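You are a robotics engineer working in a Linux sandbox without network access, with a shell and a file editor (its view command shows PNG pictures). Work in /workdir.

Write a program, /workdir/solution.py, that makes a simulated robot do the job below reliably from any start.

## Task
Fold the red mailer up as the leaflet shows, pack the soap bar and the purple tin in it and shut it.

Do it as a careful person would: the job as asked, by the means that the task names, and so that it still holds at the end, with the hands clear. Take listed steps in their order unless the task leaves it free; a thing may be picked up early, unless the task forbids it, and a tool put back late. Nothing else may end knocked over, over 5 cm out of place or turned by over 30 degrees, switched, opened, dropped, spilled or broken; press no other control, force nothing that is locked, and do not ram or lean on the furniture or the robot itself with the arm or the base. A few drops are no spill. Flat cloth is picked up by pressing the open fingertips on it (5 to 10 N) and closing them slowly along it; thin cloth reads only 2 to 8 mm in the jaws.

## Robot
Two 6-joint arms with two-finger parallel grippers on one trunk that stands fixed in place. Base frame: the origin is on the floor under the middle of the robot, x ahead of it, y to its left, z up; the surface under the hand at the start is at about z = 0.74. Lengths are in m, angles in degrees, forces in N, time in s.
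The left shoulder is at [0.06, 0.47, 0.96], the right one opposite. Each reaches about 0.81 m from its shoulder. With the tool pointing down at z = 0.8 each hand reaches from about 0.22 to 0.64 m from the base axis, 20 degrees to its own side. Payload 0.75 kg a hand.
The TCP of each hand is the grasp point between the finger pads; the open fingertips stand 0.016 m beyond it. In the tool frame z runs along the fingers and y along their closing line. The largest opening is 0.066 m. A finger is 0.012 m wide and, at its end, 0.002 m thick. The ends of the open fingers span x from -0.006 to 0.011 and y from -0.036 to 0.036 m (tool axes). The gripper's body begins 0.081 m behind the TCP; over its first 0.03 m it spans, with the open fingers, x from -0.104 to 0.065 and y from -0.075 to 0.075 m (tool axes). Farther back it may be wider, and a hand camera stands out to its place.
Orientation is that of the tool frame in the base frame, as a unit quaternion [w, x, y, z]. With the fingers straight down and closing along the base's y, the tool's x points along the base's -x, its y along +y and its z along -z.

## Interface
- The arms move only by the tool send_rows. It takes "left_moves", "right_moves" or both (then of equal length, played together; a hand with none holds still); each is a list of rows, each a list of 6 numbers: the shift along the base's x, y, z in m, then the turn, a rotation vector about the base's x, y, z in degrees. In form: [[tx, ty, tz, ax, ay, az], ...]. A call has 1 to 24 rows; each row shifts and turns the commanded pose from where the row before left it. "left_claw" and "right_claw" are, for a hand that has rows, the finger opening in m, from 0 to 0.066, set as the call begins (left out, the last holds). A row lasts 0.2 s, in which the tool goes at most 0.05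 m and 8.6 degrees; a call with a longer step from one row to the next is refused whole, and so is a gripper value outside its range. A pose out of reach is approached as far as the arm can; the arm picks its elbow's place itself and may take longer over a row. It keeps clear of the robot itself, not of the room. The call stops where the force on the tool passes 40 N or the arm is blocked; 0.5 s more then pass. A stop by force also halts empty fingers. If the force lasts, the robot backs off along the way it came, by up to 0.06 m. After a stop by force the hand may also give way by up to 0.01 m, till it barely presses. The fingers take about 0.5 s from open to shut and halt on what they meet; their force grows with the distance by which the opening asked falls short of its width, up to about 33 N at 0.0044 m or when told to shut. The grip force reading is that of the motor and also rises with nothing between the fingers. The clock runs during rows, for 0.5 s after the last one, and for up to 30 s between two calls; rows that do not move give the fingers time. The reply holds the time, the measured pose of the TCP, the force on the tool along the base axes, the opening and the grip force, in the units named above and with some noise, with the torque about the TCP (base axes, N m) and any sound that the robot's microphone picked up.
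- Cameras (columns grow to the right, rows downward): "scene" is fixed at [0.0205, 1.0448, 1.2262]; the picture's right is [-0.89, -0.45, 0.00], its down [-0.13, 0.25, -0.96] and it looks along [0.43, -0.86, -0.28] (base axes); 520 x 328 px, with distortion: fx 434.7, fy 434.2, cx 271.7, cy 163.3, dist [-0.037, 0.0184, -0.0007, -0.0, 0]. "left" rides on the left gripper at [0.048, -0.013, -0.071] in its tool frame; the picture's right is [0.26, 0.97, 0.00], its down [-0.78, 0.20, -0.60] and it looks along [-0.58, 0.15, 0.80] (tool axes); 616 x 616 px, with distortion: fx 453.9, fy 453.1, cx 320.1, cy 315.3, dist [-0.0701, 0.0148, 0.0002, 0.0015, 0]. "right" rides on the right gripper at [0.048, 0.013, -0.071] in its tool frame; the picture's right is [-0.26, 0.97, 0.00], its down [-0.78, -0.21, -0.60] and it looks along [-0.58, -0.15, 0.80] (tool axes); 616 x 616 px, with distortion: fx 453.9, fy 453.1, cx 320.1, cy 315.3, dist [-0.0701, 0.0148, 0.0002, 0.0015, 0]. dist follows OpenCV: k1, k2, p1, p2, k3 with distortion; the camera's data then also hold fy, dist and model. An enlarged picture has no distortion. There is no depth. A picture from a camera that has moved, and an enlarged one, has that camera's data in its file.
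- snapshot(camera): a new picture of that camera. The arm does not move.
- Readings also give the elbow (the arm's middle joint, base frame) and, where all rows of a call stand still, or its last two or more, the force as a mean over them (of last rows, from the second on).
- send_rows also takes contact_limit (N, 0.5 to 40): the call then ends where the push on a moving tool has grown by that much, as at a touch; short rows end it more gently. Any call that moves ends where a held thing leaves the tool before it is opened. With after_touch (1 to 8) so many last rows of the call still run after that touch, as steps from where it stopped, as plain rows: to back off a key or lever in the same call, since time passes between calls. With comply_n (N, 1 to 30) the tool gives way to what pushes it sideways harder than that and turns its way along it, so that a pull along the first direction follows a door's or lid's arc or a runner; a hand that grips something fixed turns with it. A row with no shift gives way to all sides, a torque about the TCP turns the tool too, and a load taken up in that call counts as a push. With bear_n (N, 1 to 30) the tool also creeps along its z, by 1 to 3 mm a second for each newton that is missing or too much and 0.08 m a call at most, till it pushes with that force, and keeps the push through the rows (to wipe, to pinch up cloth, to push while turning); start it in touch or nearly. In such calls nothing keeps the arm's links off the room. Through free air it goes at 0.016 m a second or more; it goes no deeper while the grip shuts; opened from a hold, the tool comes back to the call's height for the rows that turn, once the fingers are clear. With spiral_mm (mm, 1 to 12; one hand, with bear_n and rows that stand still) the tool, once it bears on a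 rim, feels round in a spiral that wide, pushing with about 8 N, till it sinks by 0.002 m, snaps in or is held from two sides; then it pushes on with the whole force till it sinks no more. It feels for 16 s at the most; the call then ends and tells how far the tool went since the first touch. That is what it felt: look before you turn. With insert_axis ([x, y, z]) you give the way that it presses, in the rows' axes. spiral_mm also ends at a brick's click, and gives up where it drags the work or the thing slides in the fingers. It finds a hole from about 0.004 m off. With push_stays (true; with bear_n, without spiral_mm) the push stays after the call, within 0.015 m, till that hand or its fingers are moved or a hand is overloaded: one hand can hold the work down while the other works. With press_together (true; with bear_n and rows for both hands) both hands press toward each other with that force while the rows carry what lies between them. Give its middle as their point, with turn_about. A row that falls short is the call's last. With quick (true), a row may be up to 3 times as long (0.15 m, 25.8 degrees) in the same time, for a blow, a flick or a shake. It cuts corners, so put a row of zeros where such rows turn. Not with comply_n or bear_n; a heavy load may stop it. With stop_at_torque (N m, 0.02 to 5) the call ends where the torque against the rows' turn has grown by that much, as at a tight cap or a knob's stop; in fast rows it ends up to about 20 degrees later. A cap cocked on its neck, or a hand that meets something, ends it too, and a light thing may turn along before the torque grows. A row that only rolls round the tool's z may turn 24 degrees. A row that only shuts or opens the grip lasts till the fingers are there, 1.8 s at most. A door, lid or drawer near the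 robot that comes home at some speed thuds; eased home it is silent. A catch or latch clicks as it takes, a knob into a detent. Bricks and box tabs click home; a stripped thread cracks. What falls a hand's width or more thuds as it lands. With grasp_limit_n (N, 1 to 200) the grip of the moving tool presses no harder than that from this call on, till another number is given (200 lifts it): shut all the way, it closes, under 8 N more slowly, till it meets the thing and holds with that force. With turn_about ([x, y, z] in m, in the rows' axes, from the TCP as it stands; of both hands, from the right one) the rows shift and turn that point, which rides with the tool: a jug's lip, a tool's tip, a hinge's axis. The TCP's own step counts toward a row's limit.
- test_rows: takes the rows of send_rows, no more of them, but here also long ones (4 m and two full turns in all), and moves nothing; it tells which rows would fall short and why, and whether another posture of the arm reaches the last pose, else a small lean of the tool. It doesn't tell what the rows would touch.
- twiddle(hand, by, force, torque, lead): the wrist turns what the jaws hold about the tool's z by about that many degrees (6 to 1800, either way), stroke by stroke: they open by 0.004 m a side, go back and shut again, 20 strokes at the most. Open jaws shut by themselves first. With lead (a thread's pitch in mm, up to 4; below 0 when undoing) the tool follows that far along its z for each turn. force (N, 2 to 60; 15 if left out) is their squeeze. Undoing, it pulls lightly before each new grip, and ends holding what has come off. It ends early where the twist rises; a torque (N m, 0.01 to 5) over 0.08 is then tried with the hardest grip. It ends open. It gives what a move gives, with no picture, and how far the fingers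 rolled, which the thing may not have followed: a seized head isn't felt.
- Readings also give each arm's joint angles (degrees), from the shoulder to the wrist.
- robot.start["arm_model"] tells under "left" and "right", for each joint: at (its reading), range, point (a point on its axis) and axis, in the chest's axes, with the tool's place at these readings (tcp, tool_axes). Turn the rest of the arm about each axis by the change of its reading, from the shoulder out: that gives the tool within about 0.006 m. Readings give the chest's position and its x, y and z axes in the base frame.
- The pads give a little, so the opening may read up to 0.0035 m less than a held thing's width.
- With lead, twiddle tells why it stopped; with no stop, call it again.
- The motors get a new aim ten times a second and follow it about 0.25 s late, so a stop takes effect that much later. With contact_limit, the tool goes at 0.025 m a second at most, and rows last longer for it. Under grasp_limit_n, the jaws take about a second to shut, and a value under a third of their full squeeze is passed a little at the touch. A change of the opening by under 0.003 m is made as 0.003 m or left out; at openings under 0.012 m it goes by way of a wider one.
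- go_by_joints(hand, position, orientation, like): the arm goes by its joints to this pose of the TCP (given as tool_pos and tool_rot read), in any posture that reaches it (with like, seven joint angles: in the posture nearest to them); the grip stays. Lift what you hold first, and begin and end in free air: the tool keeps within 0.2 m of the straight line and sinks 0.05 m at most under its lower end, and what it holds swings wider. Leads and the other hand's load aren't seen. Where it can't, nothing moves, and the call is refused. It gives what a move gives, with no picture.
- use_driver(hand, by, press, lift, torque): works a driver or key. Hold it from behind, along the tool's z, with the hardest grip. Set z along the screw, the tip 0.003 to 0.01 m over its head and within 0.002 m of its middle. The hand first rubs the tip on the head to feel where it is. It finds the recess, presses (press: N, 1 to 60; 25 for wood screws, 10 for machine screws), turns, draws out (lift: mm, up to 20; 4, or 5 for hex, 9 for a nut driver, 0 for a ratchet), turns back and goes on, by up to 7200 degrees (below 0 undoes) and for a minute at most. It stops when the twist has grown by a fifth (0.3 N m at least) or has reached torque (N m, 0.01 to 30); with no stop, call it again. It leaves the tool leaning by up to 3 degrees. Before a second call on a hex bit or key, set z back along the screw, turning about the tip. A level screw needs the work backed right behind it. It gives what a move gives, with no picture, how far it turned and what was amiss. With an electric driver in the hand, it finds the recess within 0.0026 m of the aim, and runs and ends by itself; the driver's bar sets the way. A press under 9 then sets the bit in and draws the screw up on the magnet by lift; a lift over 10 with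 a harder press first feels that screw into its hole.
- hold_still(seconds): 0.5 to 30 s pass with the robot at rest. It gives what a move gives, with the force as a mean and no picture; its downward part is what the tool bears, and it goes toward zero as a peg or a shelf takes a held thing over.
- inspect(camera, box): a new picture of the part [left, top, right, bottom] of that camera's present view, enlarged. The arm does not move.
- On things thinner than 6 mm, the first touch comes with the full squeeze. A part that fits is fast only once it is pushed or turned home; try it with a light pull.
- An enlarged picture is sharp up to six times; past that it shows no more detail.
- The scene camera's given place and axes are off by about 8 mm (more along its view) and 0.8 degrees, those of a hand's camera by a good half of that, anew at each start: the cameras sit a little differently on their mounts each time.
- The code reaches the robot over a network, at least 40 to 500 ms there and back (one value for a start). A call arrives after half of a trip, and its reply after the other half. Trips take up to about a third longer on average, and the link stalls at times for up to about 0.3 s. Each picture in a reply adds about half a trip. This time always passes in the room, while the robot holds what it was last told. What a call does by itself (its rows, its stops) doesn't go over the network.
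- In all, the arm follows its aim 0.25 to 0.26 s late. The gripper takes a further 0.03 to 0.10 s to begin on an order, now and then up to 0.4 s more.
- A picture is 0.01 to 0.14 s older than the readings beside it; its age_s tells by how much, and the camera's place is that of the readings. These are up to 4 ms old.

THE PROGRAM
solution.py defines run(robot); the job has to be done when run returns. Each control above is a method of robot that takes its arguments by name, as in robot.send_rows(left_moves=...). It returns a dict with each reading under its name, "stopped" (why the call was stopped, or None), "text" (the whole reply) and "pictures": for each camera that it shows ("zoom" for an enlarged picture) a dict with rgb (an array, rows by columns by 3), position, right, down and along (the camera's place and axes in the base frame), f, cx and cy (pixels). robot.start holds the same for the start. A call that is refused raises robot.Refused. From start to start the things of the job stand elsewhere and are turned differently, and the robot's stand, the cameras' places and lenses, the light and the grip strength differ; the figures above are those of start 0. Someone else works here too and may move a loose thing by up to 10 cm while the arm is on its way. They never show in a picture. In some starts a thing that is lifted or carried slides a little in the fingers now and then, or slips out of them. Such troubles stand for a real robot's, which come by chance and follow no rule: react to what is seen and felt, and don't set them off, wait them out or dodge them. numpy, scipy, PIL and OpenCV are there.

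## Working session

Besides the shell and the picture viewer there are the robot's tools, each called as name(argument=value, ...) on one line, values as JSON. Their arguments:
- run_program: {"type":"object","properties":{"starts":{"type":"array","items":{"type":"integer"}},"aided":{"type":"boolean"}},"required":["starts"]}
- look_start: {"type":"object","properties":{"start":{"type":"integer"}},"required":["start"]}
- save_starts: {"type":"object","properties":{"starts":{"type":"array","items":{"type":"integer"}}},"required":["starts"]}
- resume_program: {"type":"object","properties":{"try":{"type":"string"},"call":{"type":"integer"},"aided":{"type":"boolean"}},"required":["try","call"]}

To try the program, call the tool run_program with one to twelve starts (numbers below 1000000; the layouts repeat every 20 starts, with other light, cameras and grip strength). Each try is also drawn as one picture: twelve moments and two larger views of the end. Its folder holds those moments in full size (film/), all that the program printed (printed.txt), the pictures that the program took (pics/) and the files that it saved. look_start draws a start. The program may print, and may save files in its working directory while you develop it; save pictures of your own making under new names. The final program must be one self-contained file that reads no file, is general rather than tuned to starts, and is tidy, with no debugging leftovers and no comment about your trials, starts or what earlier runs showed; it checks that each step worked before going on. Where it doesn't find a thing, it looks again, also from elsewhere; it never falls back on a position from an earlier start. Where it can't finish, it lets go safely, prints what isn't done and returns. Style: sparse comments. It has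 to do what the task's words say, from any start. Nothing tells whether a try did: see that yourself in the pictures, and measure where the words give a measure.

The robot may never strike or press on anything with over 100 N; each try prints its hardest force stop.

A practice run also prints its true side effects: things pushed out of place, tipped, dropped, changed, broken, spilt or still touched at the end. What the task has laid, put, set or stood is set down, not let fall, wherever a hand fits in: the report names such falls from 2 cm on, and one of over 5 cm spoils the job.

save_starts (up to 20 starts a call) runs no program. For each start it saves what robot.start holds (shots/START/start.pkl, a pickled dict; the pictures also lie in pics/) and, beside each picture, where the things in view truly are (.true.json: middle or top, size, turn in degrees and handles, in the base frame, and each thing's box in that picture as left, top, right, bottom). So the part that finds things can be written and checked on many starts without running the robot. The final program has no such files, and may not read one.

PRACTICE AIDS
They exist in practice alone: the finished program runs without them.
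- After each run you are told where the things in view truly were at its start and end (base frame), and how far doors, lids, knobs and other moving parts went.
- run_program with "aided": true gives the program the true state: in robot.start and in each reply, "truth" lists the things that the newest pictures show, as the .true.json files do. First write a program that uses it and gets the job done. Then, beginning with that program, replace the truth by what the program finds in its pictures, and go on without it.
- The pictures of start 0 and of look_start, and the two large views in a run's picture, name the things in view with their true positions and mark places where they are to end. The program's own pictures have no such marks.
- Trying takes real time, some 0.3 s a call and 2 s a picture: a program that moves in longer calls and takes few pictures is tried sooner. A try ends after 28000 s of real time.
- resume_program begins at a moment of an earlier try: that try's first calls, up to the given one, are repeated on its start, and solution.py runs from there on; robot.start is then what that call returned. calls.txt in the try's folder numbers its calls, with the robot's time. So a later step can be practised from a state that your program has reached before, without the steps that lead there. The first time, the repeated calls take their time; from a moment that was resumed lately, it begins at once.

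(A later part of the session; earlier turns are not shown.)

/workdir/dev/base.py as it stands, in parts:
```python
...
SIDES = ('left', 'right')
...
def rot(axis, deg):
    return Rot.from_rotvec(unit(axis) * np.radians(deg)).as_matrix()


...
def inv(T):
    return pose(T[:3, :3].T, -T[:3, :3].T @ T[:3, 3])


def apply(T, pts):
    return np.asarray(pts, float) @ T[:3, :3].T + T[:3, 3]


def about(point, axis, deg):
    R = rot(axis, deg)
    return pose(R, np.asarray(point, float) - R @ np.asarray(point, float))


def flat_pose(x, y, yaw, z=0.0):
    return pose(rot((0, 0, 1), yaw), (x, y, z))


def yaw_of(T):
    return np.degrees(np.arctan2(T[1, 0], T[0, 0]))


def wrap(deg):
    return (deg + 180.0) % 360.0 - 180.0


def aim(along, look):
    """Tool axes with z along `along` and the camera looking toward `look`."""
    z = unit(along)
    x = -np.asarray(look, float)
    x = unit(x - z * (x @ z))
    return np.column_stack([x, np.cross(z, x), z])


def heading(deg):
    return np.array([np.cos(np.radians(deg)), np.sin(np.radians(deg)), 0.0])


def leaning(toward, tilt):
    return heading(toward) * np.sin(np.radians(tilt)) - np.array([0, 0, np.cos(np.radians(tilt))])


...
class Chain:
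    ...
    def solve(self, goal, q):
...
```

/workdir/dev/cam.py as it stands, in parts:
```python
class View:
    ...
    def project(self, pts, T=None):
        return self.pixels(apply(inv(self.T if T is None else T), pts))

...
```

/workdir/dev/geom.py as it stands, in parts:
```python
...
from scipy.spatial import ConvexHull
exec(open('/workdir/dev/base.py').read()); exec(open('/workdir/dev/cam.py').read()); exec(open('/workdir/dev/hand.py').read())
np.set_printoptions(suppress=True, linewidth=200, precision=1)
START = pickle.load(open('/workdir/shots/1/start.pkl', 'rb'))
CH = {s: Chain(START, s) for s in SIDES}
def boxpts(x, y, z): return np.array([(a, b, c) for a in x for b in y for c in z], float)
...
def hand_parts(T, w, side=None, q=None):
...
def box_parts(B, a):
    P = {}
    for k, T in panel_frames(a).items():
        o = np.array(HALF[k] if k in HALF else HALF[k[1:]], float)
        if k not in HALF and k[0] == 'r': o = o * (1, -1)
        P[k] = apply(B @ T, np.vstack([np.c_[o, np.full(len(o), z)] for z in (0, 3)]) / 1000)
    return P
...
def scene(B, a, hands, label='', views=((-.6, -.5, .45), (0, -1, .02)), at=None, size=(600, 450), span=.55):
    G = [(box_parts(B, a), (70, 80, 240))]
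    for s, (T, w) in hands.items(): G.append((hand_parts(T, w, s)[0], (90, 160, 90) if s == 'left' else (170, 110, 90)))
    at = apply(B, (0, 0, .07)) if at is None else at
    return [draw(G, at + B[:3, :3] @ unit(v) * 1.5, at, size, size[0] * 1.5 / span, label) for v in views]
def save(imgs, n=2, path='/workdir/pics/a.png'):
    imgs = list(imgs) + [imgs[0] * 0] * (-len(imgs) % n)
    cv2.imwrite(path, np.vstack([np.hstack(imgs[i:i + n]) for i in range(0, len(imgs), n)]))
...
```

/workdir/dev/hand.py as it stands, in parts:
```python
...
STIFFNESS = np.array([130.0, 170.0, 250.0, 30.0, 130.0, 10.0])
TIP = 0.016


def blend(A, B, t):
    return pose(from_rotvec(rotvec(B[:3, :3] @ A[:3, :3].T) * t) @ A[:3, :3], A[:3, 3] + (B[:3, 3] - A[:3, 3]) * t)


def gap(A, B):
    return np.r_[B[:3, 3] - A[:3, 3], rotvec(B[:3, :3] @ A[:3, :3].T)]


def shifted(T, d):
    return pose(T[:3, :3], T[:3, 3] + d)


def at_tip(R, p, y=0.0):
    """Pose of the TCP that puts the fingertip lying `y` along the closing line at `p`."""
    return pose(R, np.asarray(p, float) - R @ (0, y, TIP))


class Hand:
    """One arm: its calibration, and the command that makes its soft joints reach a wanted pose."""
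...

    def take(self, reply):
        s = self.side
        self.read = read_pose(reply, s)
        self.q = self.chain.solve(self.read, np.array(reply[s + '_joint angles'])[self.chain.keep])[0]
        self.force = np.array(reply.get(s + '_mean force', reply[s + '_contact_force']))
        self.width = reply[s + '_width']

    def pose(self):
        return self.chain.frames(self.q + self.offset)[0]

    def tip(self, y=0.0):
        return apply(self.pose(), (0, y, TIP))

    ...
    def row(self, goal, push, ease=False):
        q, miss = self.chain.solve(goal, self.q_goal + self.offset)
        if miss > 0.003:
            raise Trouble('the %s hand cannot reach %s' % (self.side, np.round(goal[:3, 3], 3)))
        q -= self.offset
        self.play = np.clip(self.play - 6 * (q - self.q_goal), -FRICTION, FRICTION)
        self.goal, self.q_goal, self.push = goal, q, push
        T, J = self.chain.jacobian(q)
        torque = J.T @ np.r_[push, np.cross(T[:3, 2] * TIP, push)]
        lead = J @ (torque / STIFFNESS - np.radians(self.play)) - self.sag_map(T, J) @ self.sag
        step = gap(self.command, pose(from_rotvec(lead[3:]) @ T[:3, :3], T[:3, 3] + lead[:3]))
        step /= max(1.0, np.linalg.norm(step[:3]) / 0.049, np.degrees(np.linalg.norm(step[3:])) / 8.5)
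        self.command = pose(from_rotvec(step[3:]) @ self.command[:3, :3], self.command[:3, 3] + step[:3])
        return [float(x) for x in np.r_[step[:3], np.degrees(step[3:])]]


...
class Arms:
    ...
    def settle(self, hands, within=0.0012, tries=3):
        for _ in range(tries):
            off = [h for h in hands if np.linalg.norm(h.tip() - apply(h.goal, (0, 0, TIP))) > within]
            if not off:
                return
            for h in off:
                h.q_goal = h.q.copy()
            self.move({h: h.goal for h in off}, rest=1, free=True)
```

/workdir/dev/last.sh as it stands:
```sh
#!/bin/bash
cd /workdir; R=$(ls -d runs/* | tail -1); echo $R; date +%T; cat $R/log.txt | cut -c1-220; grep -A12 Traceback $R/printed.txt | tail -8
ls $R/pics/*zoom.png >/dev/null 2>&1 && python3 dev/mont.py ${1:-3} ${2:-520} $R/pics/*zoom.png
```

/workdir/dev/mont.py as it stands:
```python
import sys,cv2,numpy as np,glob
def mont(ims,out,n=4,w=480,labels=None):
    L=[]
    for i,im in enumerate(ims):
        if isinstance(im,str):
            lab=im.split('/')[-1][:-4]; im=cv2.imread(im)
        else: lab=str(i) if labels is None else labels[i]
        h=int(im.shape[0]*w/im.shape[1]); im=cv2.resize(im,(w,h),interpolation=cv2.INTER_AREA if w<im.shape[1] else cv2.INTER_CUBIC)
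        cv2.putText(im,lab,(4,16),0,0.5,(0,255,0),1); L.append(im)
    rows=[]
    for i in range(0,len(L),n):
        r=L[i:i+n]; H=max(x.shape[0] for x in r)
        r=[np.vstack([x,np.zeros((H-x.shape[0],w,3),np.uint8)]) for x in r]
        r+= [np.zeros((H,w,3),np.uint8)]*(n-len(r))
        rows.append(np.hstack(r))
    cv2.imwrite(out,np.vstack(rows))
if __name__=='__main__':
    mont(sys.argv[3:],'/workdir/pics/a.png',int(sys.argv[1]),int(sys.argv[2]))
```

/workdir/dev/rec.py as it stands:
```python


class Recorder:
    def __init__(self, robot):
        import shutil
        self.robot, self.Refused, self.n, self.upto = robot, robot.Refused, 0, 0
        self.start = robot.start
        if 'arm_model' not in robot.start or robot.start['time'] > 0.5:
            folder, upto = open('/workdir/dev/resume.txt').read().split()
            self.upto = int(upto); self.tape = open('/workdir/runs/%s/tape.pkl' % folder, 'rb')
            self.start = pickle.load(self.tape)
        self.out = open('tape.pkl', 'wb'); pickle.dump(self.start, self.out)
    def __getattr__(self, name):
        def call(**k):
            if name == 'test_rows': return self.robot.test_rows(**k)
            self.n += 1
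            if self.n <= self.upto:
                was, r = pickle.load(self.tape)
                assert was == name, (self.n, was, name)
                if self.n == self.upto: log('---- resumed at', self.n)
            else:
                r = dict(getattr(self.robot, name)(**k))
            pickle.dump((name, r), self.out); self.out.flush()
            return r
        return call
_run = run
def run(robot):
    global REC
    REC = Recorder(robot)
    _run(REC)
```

```bash
cd /workdir
cat > dev/box.py <<'EOF'


# Mailer, in mm on the flat blank: u toward the lid, v to the left, origin in the middle of the floor.
BOARD = 3.0
HINGES = {'front': ('floor', (-54, 0), (0, 1, 0)), 'back': ('floor', (54, 0), (0, -1, 0)),
          'lid': ('back', (109, 0), (0, -1, 0)), 'tuck': ('lid', (213.5, 0), (0, -1, 0))}
for _side, _s in (('left ', 1), ('right ', -1)):
    for _name, _parent, _v in (('front ear', 'front', 84.8), ('back ear', 'back', 84.8), ('outer', 'floor', 88.3),
                               ('top', _side + 'outer', 143.4), ('inner', _side + 'top', 150), ('wing', 'lid', 76.9)):
        HINGES[_side + _name] = (_parent, (0, _s * _v), (_s, 0, 0))


def hinge_turn(name, deg):
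    _, (u, v), axis = HINGES[name]
    return about(np.array([u, v, BOARD / 2]) / 1000, axis, deg)


class Mailer:
    def __init__(self, place):
        self.place = place
        self.angle = dict.fromkeys(HINGES, 0.0)

    def frame(self, panel='floor', angles=None):
        if panel == 'floor':
            return self.place
        return self.frame(HINGES[panel][0], angles) @ hinge_turn(panel, (angles or {}).get(panel, self.angle[panel]))

    def at(self, u, v, w, panel='floor', angles=None):
        return apply(self.frame(panel, angles), np.array([u, v, w]) / 1000)

    def way(self, u, v, w):
        return self.place[:3, :3] @ np.array([u, v, w], float)

    def tool(self, toward, tilt, look):
        return self.place[:3, :3] @ aim(leaning(toward, tilt), heading(look))
EOF
python3 - <<'EOF'
s=open('/workdir/dev/hand.py').read()
s=s.replace("TIP = 0.016\n","TIP = np.array([0.0025, 0.0, 0.016])\n")
s=s.replace("R @ (0, y, TIP))","R @ (TIP + (0, y, 0)))").replace("apply(self.pose(), (0, y, TIP))","apply(self.pose(), TIP + (0, y, 0))")
s=s.replace("np.cross(T[:3, 2] * TIP, push)","np.cross(T[:3, :3] @ TIP, push)").replace("apply(h.goal, (0, 0, TIP))","apply(h.goal, TIP)")
open('/workdir/dev/hand.py','w').write(s)
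EOF
cat > dev/dbg.py <<'EOF'


import pickle, os
np.set_printoptions(suppress=True, linewidth=200, precision=1)
LOGF = open('log.txt', 'w')
def log(*a):
    print('%d:' % REC.n, *a, file=LOGF, flush=True)
TRUE = {'front wall': 'front', 'back wall': 'back', 'lid': 'lid', 'tuck flap': 'tuck'}
SHORT = {'front': 'F', 'back': 'B', 'lid': 'lid', 'tuck': 'tuck'}
for s_, c_ in (('left ', 'l'), ('right ', 'r')):
    for a_, b_, d_ in (('front ear', 'front ear', 'Fe'), ('back ear', 'back ear', 'Be'), ('outer wall', 'outer', 'O'), ('wall top', 'top', 'T'), ('inner wall', 'inner', 'I'), ('lid wing', 'wing', 'W')):
        TRUE[s_ + a_] = s_ + b_; SHORT[s_ + b_] = c_ + d_
def truth(reply):
    T = {t['name']: t for t in reply['truth']}
    ang = {TRUE[n[11:]]: t['now'] for n, t in T.items() if n[11:] in TRUE}
    if 'red mailer' not in T: return None, ang, None, T
    m = T['red mailer']
    P, Q = [(0, 0)], [m['centre'][:2]]
    for n, p in (('front wall', (-54, 0)), ('back wall', (54, 0)), ('left outer wall', (0, 88.3)), ('right outer wall', (0, -88.3))):
        if 'red mailer ' + n in T: P.append(p); Q.append(T['red mailer ' + n]['pivot'][:2])
    P, Q = np.array(P) / 1000, np.array(Q); p, q = P - P.mean(0), Q - Q.mean(0)
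    yaw = m['yaw'] + 90
    if len(P) > 3: yaw = yaw + np.clip(wrap(np.degrees(np.arctan2((p[:, 0] * q[:, 1] - p[:, 1] * q[:, 0]).sum(), (p * q).sum())) - yaw), -.45, .45)
    c = Q.mean(0) - rot((0, 0, 1), yaw)[:2, :2] @ P.mean(0)
    return flat_pose(c[0], c[1], yaw, 0.74), ang, m, T
def sv(a, n=1):
    return '(' + ' '.join('%.*f' % (n, x) for x in a) + ')'
def show(job, tag, hands=None):
    s = str(tag); arms = job.arms; B = job.box.place
    for h in hands or arms.hands:
        p = apply(inv(B), h.tip()); g = apply(inv(B), apply(h.goal, TIP))
        s += ' | %s %s e%s F%s w%.1f' % (h.side[0], sv(p * 1000, 0), sv((p - g) * 1000, 0), sv(h.force, 0), h.width * 1000)
    r = arms.reply
    extra = [l for l in r['text'].split('\n') if not any(l.startswith(k) for k in ('time', 'left_', 'right_', 'chest', 'left joints', 'right joints', 'stops so far'))]
    log(s, extra or '', r['stopped'] or '')
def state(job, cams=('scene',), take=False):
    A = {}; B = m = None
    for c in cams:
        b, ang, mm, T = truth(job.robot.snapshot(camera=c)); A.update(ang)
        if b is not None and B is None: B, m = b, mm
    s = ''
    if B is not None:
        d = inv(job.box.place) @ B
        s = 'box %s %.1f moved %s %.1f tilt %d' % (sv(m['centre'], 3), yaw_of(B), sv(d[:2, 3] * 1000, 0), yaw_of(d), m['tilt'])
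        if take: job.box.place = B
    if take: job.box.angle.update(A)
    log('     ', s, ' '.join('%s=%.0f' % (v, A[k]) for k, v in SHORT.items() if k in A and abs(A[k]) > 1.5), '?' + ','.join(v for k, v in SHORT.items() if k not in A))
    return B, A
def zoom(job, p=(0, 0, 50), r=0.17):
    p = job.box.at(*p)
    v = View(job.robot.start['pictures']['scene'])
    c = v.project(np.array(p)); d = r * v.K[0, 0] / np.linalg.norm(v.T[:3, 3] - p)
    box = [max(0, c[0] - d), max(0, c[1] - d * .7), min(519, c[0] + d), min(327, c[1] + d * .7)]
    return job.robot.inspect(camera='scene', box=[int(x) for x in box])
DRY = False
def note(job, tag, pic=False, **expect):
    """dev: log the state; in a dry run, check clearances with the expected angles"""
    if DRY: return job.arms.check(tag, expect, pic)
    show(job, tag); state(job)
    if pic: zoom(job)
EOF
cat > dev/mk.sh <<'EOF'
#!/bin/bash
cd /workdir; cat dev/base.py dev/cam.py dev/hand.py dev/box.py dev/dbg.py "$@" dev/rec.py > solution.py; python3 -m py_compile solution.py
EOF
cat > dev/dry.py <<'EOF'
# dry run: python3 dev/dry.py files... ; checks reach and clearances between notes
import sys, os, types
exec(open('/workdir/dev/geom.py').read())
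os.chdir('/tmp')
for f in ['dev/box.py', 'dev/dbg.py'] + [a for a in sys.argv[1:] if a.endswith('.py')]: exec(open('/workdir/' + f).read())
ONLY = [a for a in sys.argv[1:] if not a.endswith('.py')]
DRY = True; IMG = []
LONG = {v: k for k, v in SHORT.items()}
def log(*a): pass
def state(*a, **k): pass
def zoom(*a, **k): pass
def show(*a, **k): pass
class Arms:
    def __init__(self, robot):
        self.robot = robot
        self.left, self.right = (Hand(robot.start, s) for s in SIDES); self.hands = (self.left, self.right); self.trace = []; self.was = {}; self.reply = {}
    def move(self, paths, speed=0.15, grip=None, push=None, rest=0, free=False, **k):
        paths = {h: [h.goal] + (p if isinstance(p, list) else [p]) for h, p in paths.items()}
        for h, w in (grip or {}).items(): h.opening = h.width = w
        marks = {h: np.cumsum([0] + [max(np.linalg.norm(gap(a, b)[:3]) / .015, np.degrees(np.linalg.norm(gap(a, b)[3:])) / 6, 1e-6) for a, b in zip(p, p[1:])]) for h, p in paths.items()}
        n = int(np.ceil(max([m[-1] for m in marks.values()] + [1])))
        for t in np.arange(1, n + 1) / n:
            for h, p in paths.items():
                s = np.interp(t * marks[h][-1], marks[h], np.arange(len(p))); i = min(int(s), len(p) - 2)
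                h.goal = blend(p[i], p[i + 1], s - i)
                q, h.miss = h.chain.solve(h.goal, h.q_goal + h.offset); h.dq = np.abs(q - h.offset - h.q_goal).max(); h.q = h.q_goal = q - h.offset
            self.trace.append({h.side: (h.goal, h.opening, h.q + h.offset, getattr(h, 'miss', 0), getattr(h, 'dq', 0), h in paths) for h in self.hands})
        return True
    def settle(self, *a, **k): pass
    def wait(self, *a, **k): pass
    def take(self, *a): pass
    def check(self, tag, expect, pic):
        box = JOB.box; now = {SHORT[k]: v for k, v in box.angle.items()}; now.update(self.was); end = dict(now, **expect)
        tr, self.trace = self.trace, []; self.was.update(expect)
        for k, v in expect.items(): box.angle[LONG[k]] = v
        if not tr or (ONLY and not any(str(tag).startswith(o) for o in ONLY)): return
        worst = {}
        def low(k, c):
            if k not in worst or c[0] < worst[k][0]: worst[k] = c
        for i, st in enumerate(tr):
            t = (i + 1) / len(tr); a = {k: now[k] + (end[k] - now[k]) * t for k in now}; bp = box_parts(box.place, a); P = {}
            for s, (T, w, q, miss, dq, moved) in st.items():
                P[s] = hand_parts(T, w, s, q)[0]; c = s[0]
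                low(c + ' box', clear(P[s], bp, skip=lambda x, y: y == 'floor' and x[:2] in ('f+', 'f-'), far=.03) + ('%.1f' % t,))
                z, k = min((v[:, 2].min() - .74, k) for k, v in P[s].items() if k[:2] not in ('f+', 'f-')); low(c + ' table', (min(z, .03), k, '', '%.1f' % t))
                low(c + ' plat', clear(P[s], {'p': boxpts((-.2, .165), (-.38, .38), (.6, .85))}, far=.03) + ('%.1f' % t,))
                if miss > .001: low(c + ' MISS', (-miss, '', '', '%.1f' % t))
                if abs(q[4]) < 15: low(c + ' q5', (abs(q[4]) / 1000, '', '', '%.1f' % t))
                if dq > 15: low(c + ' dq', (-dq / 1000, '', '', '%.1f' % t))
                m = np.minimum(q - CH[s].range[:, 0], CH[s].range[:, 1] - q); m[2] -= 15
                if m.min() < 6: low(c + ' lim', (m.min() / 1000, 'q%d' % (m.argmin() + 1), '', '%.1f' % t))
            low('hands', clear(P['left'], P['right'], far=.03) + ('%.1f' % t,))
        print('%-16s' % str(tag), '; '.join('%s %.0f %s-%s@%s' % (k, c[0] * 1000, c[1], c[2], c[3]) for k, c in worst.items() if c[0] < .0299), '| q', *[np.round(st[s][2]).astype(int).tolist() for s in SIDES if st[s][5]])
        if pic: IMG.extend(scene(box.place, end, {s: st[s][:2] for s in SIDES}, str(tag), size=(400, 300), span=.55, views=VIEWS))
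VIEWS = ((-.7, -.5, .45), (0, -1, .02), (-1, 0, .02), (0, 0, 1))
robot = types.SimpleNamespace(start=START, hold_still=lambda **k: None)
run(robot)
if IMG: save(IMG, len(VIEWS))
EOF
cat > dev/job.py <<'EOF'


OPEN = 0.066


def finger(R, way, opening=OPEN):
    """Place along the closing line of the finger that lies toward `way`."""
    return np.sign(R[:, 1] @ way) * opening / 2


class Job:
    def __init__(self, robot):
        self.robot = robot
        self.arms = Arms(robot)
        self.left, self.right = self.arms.hands
        self.box = Mailer(flat_pose(0.37, 0, 0, 0.74))

    def go(self, paths, **how):
        self.arms.move(paths, free=True, **how)
        self.arms.settle(list(paths))

    def travel(self, paths, **how):
        self.arms.move(paths, free=True, **dict(dict(speed=0.22), **how))

    def other(self, hand):
        return self.right if hand is self.left else self.left

    def parked(self, hand):
        return pose(aim(leaning(-hand.sign * 90, 10), heading(-hand.sign * 90)), (0.34, hand.sign * 0.26, 0.93))

    def park(self, *hands, **how):
        self.travel({h: self.parked(h) for h in hands or self.arms.hands}, **how)

    def hold(self, hand, u, v, R, force=11):
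        at = self.box.at
        self.travel({hand: at_tip(R, at(u, v, 12) - R[:, 2] * 0.09)}, grip={hand: 0})
        self.go({hand: at_tip(R, at(u, v, 13))})
        self.arms.move({hand: at_tip(R, at(u, v, BOARD + 6 * abs(R[2, 0]) + 2 * abs(R[2, 1])))}, speed=0.04)
        self.arms.move({}, push={hand: (0, 0, -force)}, rest=1)

    def let_go(self, hand):
        up = shifted(hand.goal, (0, 0, 0.012))
        self.arms.move({hand: up}, push={hand: (0, 0, 0)}, speed=0.05)
        self.travel({hand: shifted(up, -up[:3, 2] * 0.09)})

    def prise(self, hand, hinge, out, length, turn, look, nudge=0.0):
        """Start a flap: one fingertip presses beside its crease, the other takes its edge up by friction."""
        box, arms = self.box, self.arms
        edge = box.at(*(np.array(hinge) + np.array(out) * length), 0)
        way = box.way(*out, 0)
        axis = np.cross(way, (0, 0, 1))
        level = box.tool(0, 0, look)
        R = rot(axis, -2.3) @ level
        y = finger(R, way)
        clear = at_tip(R, edge + way * 0.004, y)
        self.travel({hand: shifted(clear, (0, 0, 0.07))}, grip={hand: OPEN})
        self.go({hand: shifted(clear, (0, 0, 0.008))})
        note(self, 'over')
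        if nudge:
            steep = rot(axis, -6) @ level
            arms.move({hand: at_tip(steep, edge + way * 0.004, y)}, speed=0.03, rest=1)
            arms.move({hand: at_tip(steep, edge - way * nudge, y)}, speed=0.02, rest=1)
            edge = edge - way * nudge
            clear = at_tip(R, edge, y)
        arms.move({hand: clear}, speed=0.03)
        arms.move({}, push={hand: (0, 0, -11)}, rest=1)
        show(self, 'pressed', [hand])
        arms.move({}, grip={hand: length / 1000 + 0.001}, rest=4, grasp_limit_n=7)
        show(self, 'pinched', [hand])
        pivot = edge - way * (length / 1000 + 0.004) + (0, 0, 0.002)
        start = shifted(hand.goal, -way * 0.002)
        arms.move({hand: [about(pivot, axis, a) @ start for a in np.linspace(0, turn, 6)[1:]]}, speed=0.06, rest=15)
        note(self, 'prised', True)
        arms.move({hand: shifted(hand.goal, (0, 0, 0.004))}, grip={hand: OPEN}, push={hand: (0, 0, 0)}, rest=1, grasp_limit_n=200)
        self.travel({hand: shifted(hand.goal, -hand.goal[:3, 2] * 0.04 + (0, 0, 0.04))})
        note(self, 'let go')

    def look(self):
        state(self, take=True)

    def fold_front(self):
        box, arms, hand = self.box, self.arms, self.right
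        R = box.tool(70, 20, 90)
        y = finger(R, box.way(-1, 0, 0))
        def behind(a, r=54): return at_tip(R, box.at(-54 - r, -40, 1.5, 'front', {'front': a}) - (0, 0, 0.009), y)
        first = box.angle['front']
        out = shifted(behind(first), box.way(-0.012, 0, 0))
        self.travel({hand: shifted(out, (0, 0, 0.07))}, grip={hand: OPEN})
        self.hold(self.left, 30, 20, box.tool(-105, 40, -15))
        self.go({hand: out})
        note(self, 'front ready')
        arms.move({hand: [behind(a) for a in np.linspace(first, 137, 12)]}, speed=0.06)
        arms.wait(9)
        note(self, 'front over', True, F=137)
        arms.move({hand: [behind(a, 60) for a in (125, 110, 95, 80)] + [shifted(behind(75, 66), (0, 0, 0.04))]}, speed=0.1)
        self.let_go(self.left)
        note(self, 'front done', F=83)
EOF
python3 - <<'EOF'
s=open('/workdir/dev/hand.py').read()
s=s.replace("    def take(self, reply):\n        self.reply = reply","    def wait(self, seconds):\n        self.take(self.robot.hold_still(seconds=seconds))\n\n    def take(self, reply):\n        self.reply = reply")
open('/workdir/dev/hand.py','w').write(s)
EOF
cat > dev/x1.py <<'EOF'


def run(robot):
    global JOB
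    JOB = job = Job(robot); L, R = job.arms.hands
    L.offset[:] = [0.4, 0.4, 0.1, -0.9, -0.9, 0.8]; R.offset[:] = [0.8, -0.4, 1.3, -1.1, -3.2, 2.2]
    for h in (L, R): h.goal = h.pose()
    job.box.place = flat_pose(0.3629, 0.002, -7.263, 0.74)
    job.travel({h: pose(aim((0, 0, -1), heading(-h.sign * 45)), (0.3, h.sign * 0.33, 1.0)) for h in (L, R)}, speed=.15)
    job.park(); note(job, 'parked')
    for h in (R, L):
        job.prise(h, (0, h.sign * 143.4), (0, h.sign), 59.1, 35, 0, nudge=0.003); job.park(h); job.look(); note(job, 'side')
    job.prise(R, (-54, -40), (-1, 0), 54.5, 35, 90); job.park(R); job.look(); note(job, 'front', F=18, rT=9, rI=9, lT=9, lI=9)
    job.prise(R, (54, -99), (1, 0), 52, 45, 90); job.park(R); job.look(); note(job, 'back', B=25)
    job.fold_front()
    job.park(); job.look()
EOF
python3 dev/dry.py dev/job.py dev/x1.py
```

```text
parked            | q [32, 0, 116, 10, 59, -63] [32, 0, 116, 10, 59, -63]
over             r box 6 f-1-rI@1.0 | q [46, 31, 107, 2, 40, 51]
prised           r box -3 f-1-rI@0.5 | q [55, 51, 72, -15, 87, 67]
let go           r box -1 f+1-rO@0.1 | q [56, 47, 63, -14, 100, 65]
side              | q [32, 0, 116, 10, 59, -63]
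over             l box 6 f+1-lI@1.0 | q [41, 35, 99, 3, 45, 32]
prised           l box -3 f+1-lI@0.5 | q [54, 52, 70, -22, 83, 54]
let go           l box -1 f-1-lO@0.1 | q [55, 47, 63, -21, 95, 51]
side              | q [32, 0, 116, 10, 59, -63]
over             r box 6 f+1-F@1.0 | q [65, 43, 82, -3, 54, -16]
prised           r box -1 f+1-F@0.3 | q [52, 56, 61, 28, 82, -40]
let go           r box 9 f-1-F@0.1 | q [50, 52, 55, 27, 93, -36]
front             | q [32, 0, 116, 10, 59, -63]
over             r box 6 f-1-rW@1.0 | q [44, 49, 71, 2, 62, -40]
prised           r box -4 f+1-rO@1.0 | q [61, 42, 97, -65, 44, 29]
let go           r box -4 f+1-rO@0.2 | q [64, 31, 100, -57, 50, 20]
back              | q [32, 0, 116, 10, 59, -63]
front ready      l box 2 rail-lBe@0.9; l table 23 rail-@0.9; r box 11 f+1-F@1.0; r plat 14 rail-p@1.0 | q [65, 34, 103, -2, 23, -18]
front over       l box 2 rail-lBe@0.1; l table 23 rail-@0.1; r box -9 f+1-F@1.0; r plat 27 rail-p@0.1 | q [52, 37, 91, 7, 32, -37]
front done       l box 2 rail-lBe@0.1; l table 23 rail-@0.1; r box -1 f+1-F@0.1 | q [33, 40, 82, 47, 59, -15]
```

```bash
cd /workdir; ls dev; sed -i 's/self.hold(self.left, 30, 20, box.tool(-105, 40, -15))/self.hold(self.left, 20, 40, box.tool(-95, 35, -5))/' dev/job.py; python3 dev/dry.py dev/job.py dev/x1.py | tail -3; dev/mk.sh dev/job.py dev/x1.py
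```

```text
base.py
box.py
cam.py
dbg.py
dry.py
exp1.py
exp2.py
exp3.py
exp4.py
exp5.py
exp6.py
exp7.py
g1.py
geo1.py
geom.py
hand.py
job.py
last.sh
mk.sh
mont.py
rec.py
resume.txt
t1.py
t2.py
t3.py
t4.py
t5.py
t6.py
t7.py
true_poses.npy
x1.py
xhead.py
front ready      l box 21 f+1-B@0.9; r box 11 f+1-F@1.0; r plat 14 rail-p@1.0 | q [65, 34, 103, -2, 23, -18]
front over       l box 9 cam-lFe@0.8; r box -9 f+1-F@1.0; r plat 27 rail-p@0.1; hands 29 rail-block@1.0 | q [52, 37, 91, 7, 32, -37]
front done       l box 9 cam-lFe@0.5; r box -1 f+1-F@0.1 | q [35, 32, 95, 45, 48, -6]
```

run_program(starts=[1], aided=true)

```text
start 1: the program ran to its end; ended at 159 s after 100 calls; force stops 1, the hardest at 40 N; side effects: none; picture: runs/016_start1/film.png
truly, at the start (base frame, m): red mailer middle [0.363, 0.002, 0.741], turned -97.0 degrees; soap bar middle [0.655, 0.265, 0.749], turned -63.0 degrees; red mailer inside top [0.367, 0.001, 0.743], turned -97.0 degrees; purple tin middle [0.62, -0.215, 0.749], turned 115.0 degrees; red mailer right outer wall middle [0.348, -0.113, 0.741], turned to -0.0 degrees (shut 90.0, open 0.0); red mailer right wall top middle [0.345, -0.144, 0.741], turned to 0.0 degrees (shut 90.0, open 0.0); red mailer right front ear middle [0.27, -0.096, 0.741], turned to -0.0 degrees (shut 90.0, open 0.0); red mailer right inner wall middle [0.341, -0.174, 0.741], turned to 0.0 degrees (shut 90.0, open 0.0); red mailer right back ear middle [0.429, -0.116, 0.741], turned to 0.0 degrees (shut 90.0, open 0.0); red mailer front wall middle [0.282, 0.012, 0.741], turned to 0.0 degrees (shut 90.0, open 0.0); red mailer back wall middle [0.444, -0.008, 0.741], turned to -0.0 degrees (shut 90.0, open 0.0); red mailer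 right lid wing middle [0.512, -0.115, 0.741], turned to 0.0 degrees (shut 90.0, open 0.0); red mailer lid middle [0.523, -0.018, 0.741], turned to -0.0 degrees (shut 90.0, open 0.0); red mailer left outer wall middle [0.378, 0.117, 0.741], turned to -0.0 degrees (shut 90.0, open 0.0); red mailer left front ear middle [0.297, 0.12, 0.741], turned to -0.0 degrees (shut 90.0, open 0.0); red mailer left back ear middle [0.456, 0.1, 0.741], turned to 0.0 degrees (shut 90.0, open 0.0)
truly, at the end (base frame, m): red mailer middle [0.366, 0.001, 0.742], turned -96.0 degrees; soap bar middle [0.655, 0.265, 0.749], turned -63.0 degrees; red mailer inside top [0.37, 0.001, 0.743], turned -96.0 degrees; purple tin middle [0.62, -0.215, 0.749], turned 115.0 degrees; red mailer right inner wall middle [0.348, -0.175, 0.746], turned to 9.5 degrees (shut 90.0, open 0.0); red mailer left inner wall middle [0.383, 0.178, 0.742], turned to -0.1 degrees (shut 90.0, open 0.0); orange salt slab middle [0.33, -0.384, 0.753], turned -94.0 degrees; red mailer right wall top middle [0.351, -0.145, 0.742], turned to 0.3 degrees (shut 90.0, open 0.0); red mailer left wall top middle [0.38, 0.147, 0.742], turned to 0.5 degrees (shut 90.0, open 0.0); pink salt slab middle [0.42, -0.386, 0.753], turned -94.0 degrees; red mailer right outer wall middle [0.354, -0.114, 0.742], turned to 0.0 degrees (shut 90.0, open 0.0); red mailer left front ear middle [0.297, 0.117, 0.746], turned to 0.0 degrees (shut 90.0, open 0.0); red mailer left outer wall middle [0.377, 0.117, 0.742], turned to 0.0 degrees (shut 90.0, open 0.0); red mailer right front ear middle [0.276, -0.099, 0.746], turned to 0.0 degrees (shut 90.0, open 0.0); red mailer right back ear middle [0.435, -0.115, 0.742], turned to 0.4 degrees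 (shut 90.0, open 0.0); red mailer left back ear middle [0.456, 0.101, 0.742], turned to 0.0 degrees (shut 90.0, open 0.0)
truly, parts that move: red mailer right outer wall turns from 90 (shut) to 0 (open) degrees: -0 at the start, -0.1 to -0 on the way, 0 at the end; red mailer right wall top turns from 90 (shut) to 0 (open) degrees: 0 at the start, 0 to 13.6 on the way, 0.3 at the end; red mailer right front ear turns from 90 (shut) to 0 (open) degrees: -0 at the start, -0 to -0 on the way, 0 at the end; red mailer right inner wall turns from 90 (shut) to 0 (open) degrees: 0 at the start, 0 to 27.7 on the way, 9.5 at the end; red mailer right back ear turns from 90 (shut) to 0 (open) degrees: 0 at the start, 0 to 0.4 on the way, 0.4 at the end; red mailer front wall turns from 90 (shut) to 0 (open) degrees: 0 at the start, 0 to 9.9 on the way, 9.9 at the end; red mailer back wall turns from 90 (shut) to 0 (open) degrees: -0 at the start, -0 to -0 on the way, -0 at the end; red mailer right lid wing turns from 90 (shut) to 0 (open) degrees: 0 at the start, 0 to 0 on the way, 0 at the end
```

```bash
cd /workdir; dev/last.sh 3 500
```

```text
runs/016_start1
15:06:04
2: parked | l (-55 251 174) e(0 -1 0) F(-2 1 0) w66.1 | r (10 -265 172) e(0 -2 -2) F(-3 -2 0) w66.1  
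3:       box (0.363 0.002 0.741) -7.0 moved (0 0) 0.3 tilt 0  ?F,B,lid,tuck,lW,rW
8: over | l (-53 250 174) e(2 -3 1) F(-1 1 0) w66.1 | r (-1 -175 7) e(-1 -1 -2) F(2 4 -3) w66.1  
9:       box (0.363 0.002 0.741) -7.3 moved (0 -0) 0.0 tilt 0  ?lid,tuck,lFe,lBe,lO,lW
13: pressed | r (0 -166 1) e(0 1 -1) F(-2 -4 15) w65.5  
14: pinched | r (0 -166 1) e(0 1 -1) F(-1 -3 17) w64.4  
15: prised | l (-52 249 174) e(3 -3 0) F(-1 1 0) w66.1 | r (1 -159 20) e(1 1 2) F(-2 -6 20) w61.6  
16:       box (0.364 0.007 0.741) -7.9 moved (0 5) -0.6 tilt 0 rT=14 rI=28 ?tuck,lBe,lT,lW
19: let go | l (-52 249 174) e(3 -3 0) F(-1 0 0) w66.1 | r (-2 -138 87) e(-2 0 -8) F(1 -0 -2) w65.5  
20:       box (0.364 0.007 0.742) -8.4 moved (0 5) -1.1 tilt 0 rI=10 ?tuck,lBe,lO,lW
22:       box (0.364 0.007 0.742) -8.0 moved (0 5) -0.7 tilt 0 rI=10 ?F,B,lid,tuck,lW,rW
22: side | l (-55 243 174) e(3 -4 0) F(-0 0 1) w66.1 | r (14 -268 177) e(-0 -0 3) F(3 2 -1) w65.5  
23:       box (0.364 0.007 0.742) -8.0 moved (0 0) 0.0 tilt 0 rI=10 ?F,B,lid,tuck,lW,rW
28: over | l (1 174 7) e(1 0 -2) F(2 -1 -2) w66.1 | r (12 -269 178) e(-1 -1 4) F(2 2 0) w65.5  
29:       box (0.364 0.007 0.742) -8.3 moved (-0 -0) -0.3 tilt 0 rI=10 ?lid,tuck,rFe,rBe,rO,rW
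33: pressed | l (1 167 2) e(1 1 0) F(-1 0 17) w65.8  
34: pinched | l (1 169 1) e(1 3 0) F(-2 3 22) w61.3  
35: prised | l (1 163 17) e(1 3 -0) F(-1 7 18) w58.0 | r (12 -269 178) e(-2 -2 5) F(1 1 -1) w65.5  
36:       box (0.364 0.007 0.741) -8.0 moved (0 -0) -0.0 tilt 0 rI=10 ?tuck,rFe,rBe,rO,rW
39: let go | l (-1 137 91) e(-1 -1 -4) F(-1 0 -3) w66.1 | r (12 -269 179) e(-2 -2 5) F(1 1 -1) w65.5  
40:       box (0.363 0.003 0.742) -7.8 moved (0 -4) 0.2 tilt 0 rI=10 ?tuck,rFe,rBe,rO,rW
42:       box (0.363 0.003 0.742) -8.0 moved (-0 -4) 0.0 tilt 0 rI=10 ?F,B,lid,tuck,lW,rW
42: side | l (-58 252 178) e(1 1 4) F(3 -2 -1) w66.1 | r (12 -265 179) e(-2 -2 5) F(1 1 -1) w65.5  
43:       box (0.363 0.003 0.742) -8.0 moved (0 0) 0.0 tilt 0 rI=10 ?F,B,lid,tuck,lW,rW
46: over | l (-59 252 178) e(-0 2 4) F(2 -2 -1) w66.1 | r (-79 -40 9) e(1 0 0) F(-2 -4 0) w65.5  
47:       box (0.363 0.003 0.742) -7.9 moved (0 0) 0.1 tilt 0 rI=10 ?lid,tuck,lW,rW
49: pressed | r (-76 -37 2) e(3 3 0) F(-0 -3 21) w65.5  
50: pinched | r (-78 -37 1) e(1 3 0) F(-3 -4 19) w59.9  
51: prised | l (-60 253 179) e(-1 2 5) F(1 -1 -1) w66.1 | r (-71 -37 17) e(1 3 0) F(-2 1 17) w54.0  
52:       box (0.362 0.003 0.741) -7.9 moved (-1 -0) 0.1 tilt 0 F=7 rI=10 ?lid,tuck,lW,rW
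55: let go | l (-60 253 179) e(-1 2 5) F(1 -1 -0) w66.1 | r (-51 -41 87) e(0 -1 -8) F(-1 0 -2) w66.1  
56:       box (0.363 0.002 0.742) -7.7 moved (0 -1) 0.3 tilt 0 F=7 rI=10 ?lid,tuck,lW,rW
58:       box (0.363 0.002 0.742) -8.0 moved (0 -2) 0.0 tilt 0 rI=10 ?F,B,lid,tuck,lW,rW
58: front | l (-60 255 179) e(-1 2 5) F(2 -1 -0) w66.1 | r (14 -261 178) e(0 1 4) F(3 2 0) w66.1  
59:       box (0.363 0.002 0.742) -8.0 moved (0 0) 0.0 tilt 0 rI=10 ?F,B,lid,tuck,lW,rW
64: over | l (-60 255 180) e(-2 2 6) F(2 0 0) w66.1 | r (77 -99 8) e(0 -0 -1) F(4 4 -1) w66.1  
65:       box (0.363 0.002 0.742) -7.7 moved (0 0) 0.3 tilt 0 F=7 rI=10 ?lFe,lO,lT,lI
67: pressed | r (77 -99 1) e(-0 -0 -1) F(-1 -1 20) w66.1  
68: pinched | r (76 -99 1) e(-1 -0 -1) F(-1 -1 21) w65.0  
69: prised | l (-60 255 181) e(-1 2 7) F(1 -0 -1) w66.1 | r (62 -99 20) e(-6 -0 1) F(-6 -3 22) w51.8  
70:       box (0.364 0.002 0.742) -7.5 moved (1 0) 0.4 tilt 0 F=7 rI=10 ?lFe,lO,lT,lW
73: let go | l (-60 255 181) e(-1 2 7) F(1 -1 -0) w66.1 | r (40 -99 91) e(-1 -0 -2) F(2 3 -2) w65.8  
74:       box (0.363 0.002 0.742) -7.7 moved (0 0) 0.3 tilt 0 F=7 rI=10 ?tuck,lFe,lO,lW
76:       box (0.363 0.002 0.742) -8.0 moved (0 0) 0.0 tilt 0 rI=10 ?F,B,lid,tuck,lW,rW
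76: back | l (-60 255 181) e(-1 2 7) F(0 -0 -0) w66.1 | r (14 -260 177) e(1 2 3) F(-0 -0 -3) w65.8  
77:       box (0.363 0.002 0.742) -8.0 moved (0 0) 0.0 tilt 0 rI=10 ?F,B,lid,tuck,lW,rW
89: front ready | l (21 39 1) e(0 0 0) F(-2 1 6) w0.0 | r (-87 -37 7) e(0 0 0) F(-3 -5 12) w66.1 ['stopped in row 2 (right hand): the force on the tool passed its limit at 40 N (the readings are from after the stop); the
90:       box (0.363 0.002 0.741) -7.6 moved (0 -0) 0.4 tilt 0 F=7 ?tuck,rBe,rI,rW
92: front over | l (21 39 2) e(0 -0 0) F(-0 0 1) w0.0 | r (20 -39 32) e(2 1 -2) F(-2 -2 1) w65.8  
93:       box (0.366 0.000 0.741) -5.6 moved (4 -1) 2.4 tilt 0 F=10 rI=10 ?lid,tuck,lW,rW
97: front done | l (24 92 81) e(-2 1 -6) F(4 -3 -1) w0.0 | r (-38 -40 95) e(0 0 -5) F(1 1 -3) w65.8  
98:       box (0.366 0.001 0.742) -5.6 moved (3 -0) 2.4 tilt 0 F=10 rI=10 ?lid,tuck,rBe,rW
100:       box (0.366 0.001 0.742) -6.0 moved (3 -0) 2.0 tilt 0 rI=10 ?F,B,lid,tuck,lW,rW
```

View /workdir/pics/a.png

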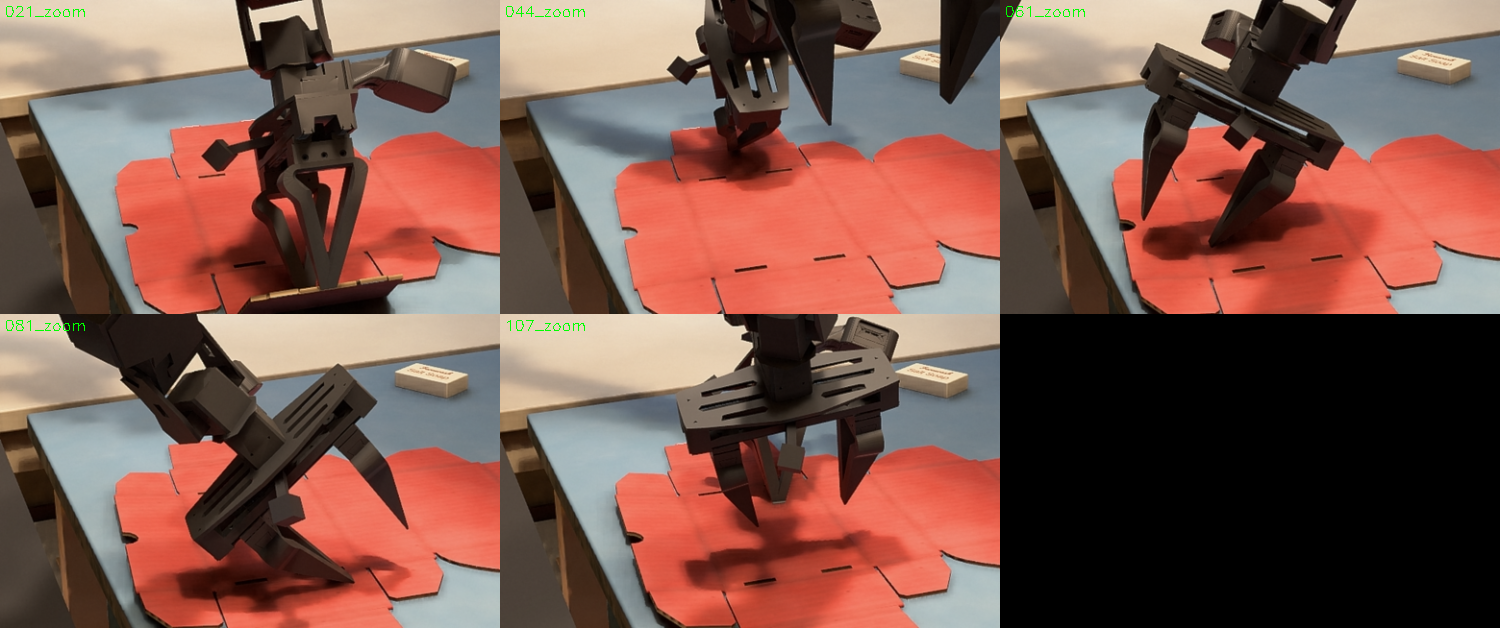

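```bash
cd /workdir; cat > dev/tape.py <<'EOF'
# python3 dev/tape.py RUN side calls... : fingertips in box frame from the tape (start-1 offsets)
import sys, pickle, glob
for f in ('base','cam','hand'): exec(open('/workdir/dev/%s.py'%f).read())
np.set_printoptions(suppress=True, linewidth=200, precision=1)
def load(run):
    f=open(glob.glob('/workdir/runs/%s*/tape.pkl'%run)[0],'rb'); T=[pickle.load(f)]
    while True:
        try: T.append(pickle.load(f)[1])
        except EOFError: return T
if __name__=='__main__':
    T=load(sys.argv[1]); s=sys.argv[2]; h=Hand(T[0],s)
    h.offset[:]={'left':[0.4,0.4,0.1,-0.9,-0.9,0.8],'right':[0.8,-0.4,1.3,-1.1,-3.2,2.2]}[s]
    B=inv(flat_pose(0.3629,0.002,-7.263,0.74))
    for a in sys.argv[3:]:
        lo,hi=(a.split('-')*2)[:2]
        for n in range(int(lo),int(hi)+1):
            r=T[n]
            if s+'_tool_pos' not in r: continue
            h.take(r); print(n,'t%.1f'%r['time'],*[apply(B,h.tip(y*h.width/2))*1000 for y in (1,-1)],'F',h.force,'T',np.array(r[s+'_wrist_torque'])*10,'w%.1f'%(h.width*1000),r[s+'_finger_force'])
EOF
python3 dev/tape.py 016 right 8-15 46-51 64-69 86-89; echo; python3 dev/tape.py 016 left 28-35
```

```text
8 t14.0 [  -1.4 -142.     8.4] [  -1.2 -208.     6.1] F [ 2.   3.7 -3.2] T [ 0.7 -0.9 -0.1] w66.1 0.0
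10 t15.4 [  -0.6 -141.2    5.5] [  -1.  -207.    -0.9] F [ 2.1  2.2 -2.6] T [-1.5  1.   0.2] w66.1 0.1
11 t16.6 [   0.7 -133.5    7.9] [   0.6 -199.2    1.1] F [-2.6 -3.3  0.7] T [ 0.6 -1.2  0.1] w66.1 0.0
12 t17.5 [   1.  -132.2    3.5] [   0.7 -198.2    0.4] F [-1.6 -2.   1.2] T [ 1.2 -0.5 -0.1] w66.1 0.0
13 t19.9 [   0.5 -133.3    1.8] [   0.4 -198.7   -0.6] F [-2.  -3.7 14.9] T [ 4.6 -0.4  0.5] w65.5 0.0
14 t26.3 [   0.5 -133.4    1.9] [   0.2 -197.8   -0.6] F [-1.2 -3.2 17.4] T [ 5.6 -0.7  0.9] w64.4 5.4
15 t31.1 [   1.1 -132.6    3.1] [   1.2 -184.6   36.1] F [-2.  -5.6 19.9] T [4.4 0.5 1.3] w61.6 2.7
46 t72.0 [-112.1  -37.     8.3] [-46.7 -37.9  10.7] F [-2.5 -4.1  0.3] T [ 1.3 -0.2 -0.1] w65.5 0.0
48 t73.1 [-109.7  -34.8    1.6] [-44.3 -36.2   4.6] F [-1.8 -1.4  1.2] T [-1.3  0.5 -0.4] w65.5 0.2
49 t75.5 [-109.6  -34.4    0.1] [-44.1 -35.7   3.1] F [-0.1 -2.6 20.6] T [-0.6  6.7  0.3] w65.5 0.1
50 t81.9 [-108.6  -34.4    0.1] [-48.8 -35.4   2.7] F [-2.8 -4.2 19.4] T [-1.  -2.3 -0.6] w59.9 7.6
51 t86.8 [-95.  -35.1  31.6] [-49.  -34.9   3.3] F [-2.   1.4 16.8] T [ 0.4 -4.1  0.1] w54.0 0.0
64 t98.5 [  43.2 -100.2    9.2] [ 109.3 -100.6    6.5] F [ 3.6  3.5 -0.9] T [-0.6  0.9 -0.1] w66.1 0.1
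66 t99.7 [ 42.2 -99.9   3.4] [ 108.2 -100.4    1. ] F [1.  0.5 0.6] T [-0.5  0.8  0.1] w66.1 0.0
67 t102.1 [  42.4 -100.1    1.8] [ 108.4 -100.7   -0.7] F [-1.1 -0.6 20.2] T [1.2 5.1 0.5] w66.1 0.0
68 t108.5 [  42.4 -100.2    1.8] [ 107.4 -100.8   -0.7] F [-0.5 -1.2 20.6] T [1.1 5.1 0.3] w65.0 4.3
69 t113.8 [ 41.8 -99.9   2.6] [  80.4 -100.8   37.1] F [-5.7 -3.2 22.3] T [-0.2  4.4  0.2] w51.8 0.0
86 t134.6 [-119.7  -36.5    2.6] [-54.5 -37.4  11. ] F [ -6.  -15.2  24.6] T [-4.1 10.   4.4] w65.8 0.5
87 t135.6 [-119.7  -36.5    2.6] [-54.4 -36.8  11. ] F [ -5.4 -14.8  31.3] T [-4.2 12.   5.6] w65.8 0.0
88 t136.6 [-119.8  -36.4    2.7] [-54.3 -36.4  11.4] F [-10.  -24.5  28.4] T [-2.6 10.5  6.5] w66.1 0.6
89 t137.4 [-120.   -36.6    2.7] [-54.5 -36.3  11.6] F [-3.4 -5.4 12. ] T [-0.9  4.8  2.5] w66.1 0.6

28 t47.2 [  3.5 211.8   6.2] [  2.6 145.8   8.7] F [ 1.5 -1.3 -1.7] T [-0.8 -0.5  0.2] w66.1 0.0
30 t48.5 [  2.7 212.6  -1.4] [  1.9 146.8   5.2] F [ 3.9 -2.2 -1.8] T [0.9 0.4 0. ] w66.1 0.1
31 t49.7 [  4.  205.    1.5] [  3.3 139.3   8.3] F [-2.4  2.8  1.2] T [-0.7 -1.   0.3] w66.1 0.1
32 t50.5 [  3.7 204.8   1.5] [  2.8 138.8   4.3] F [-3.1  2.9  0.7] T [-0.7 -0.7  0.2] w66.1 0.1
33 t52.9 [  4.1 205.1   0.6] [  3.1 139.3   2.6] F [-1.   0.  17.2] T [6.  1.  0.1] w65.8 0.0
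34 t54.7 [  4.  204.8   0.5] [  3.1 143.5   2.3] F [-1.9  3.5 21.9] T [8.  0.3 0.2] w61.3 1.7
35 t59.5 [  3.7 192.2  32.9] [  3.4 143.3   1.6] F [-1.4  6.6 17.5] T [-3.   0.3 -0.4] w58.0 0.0
```

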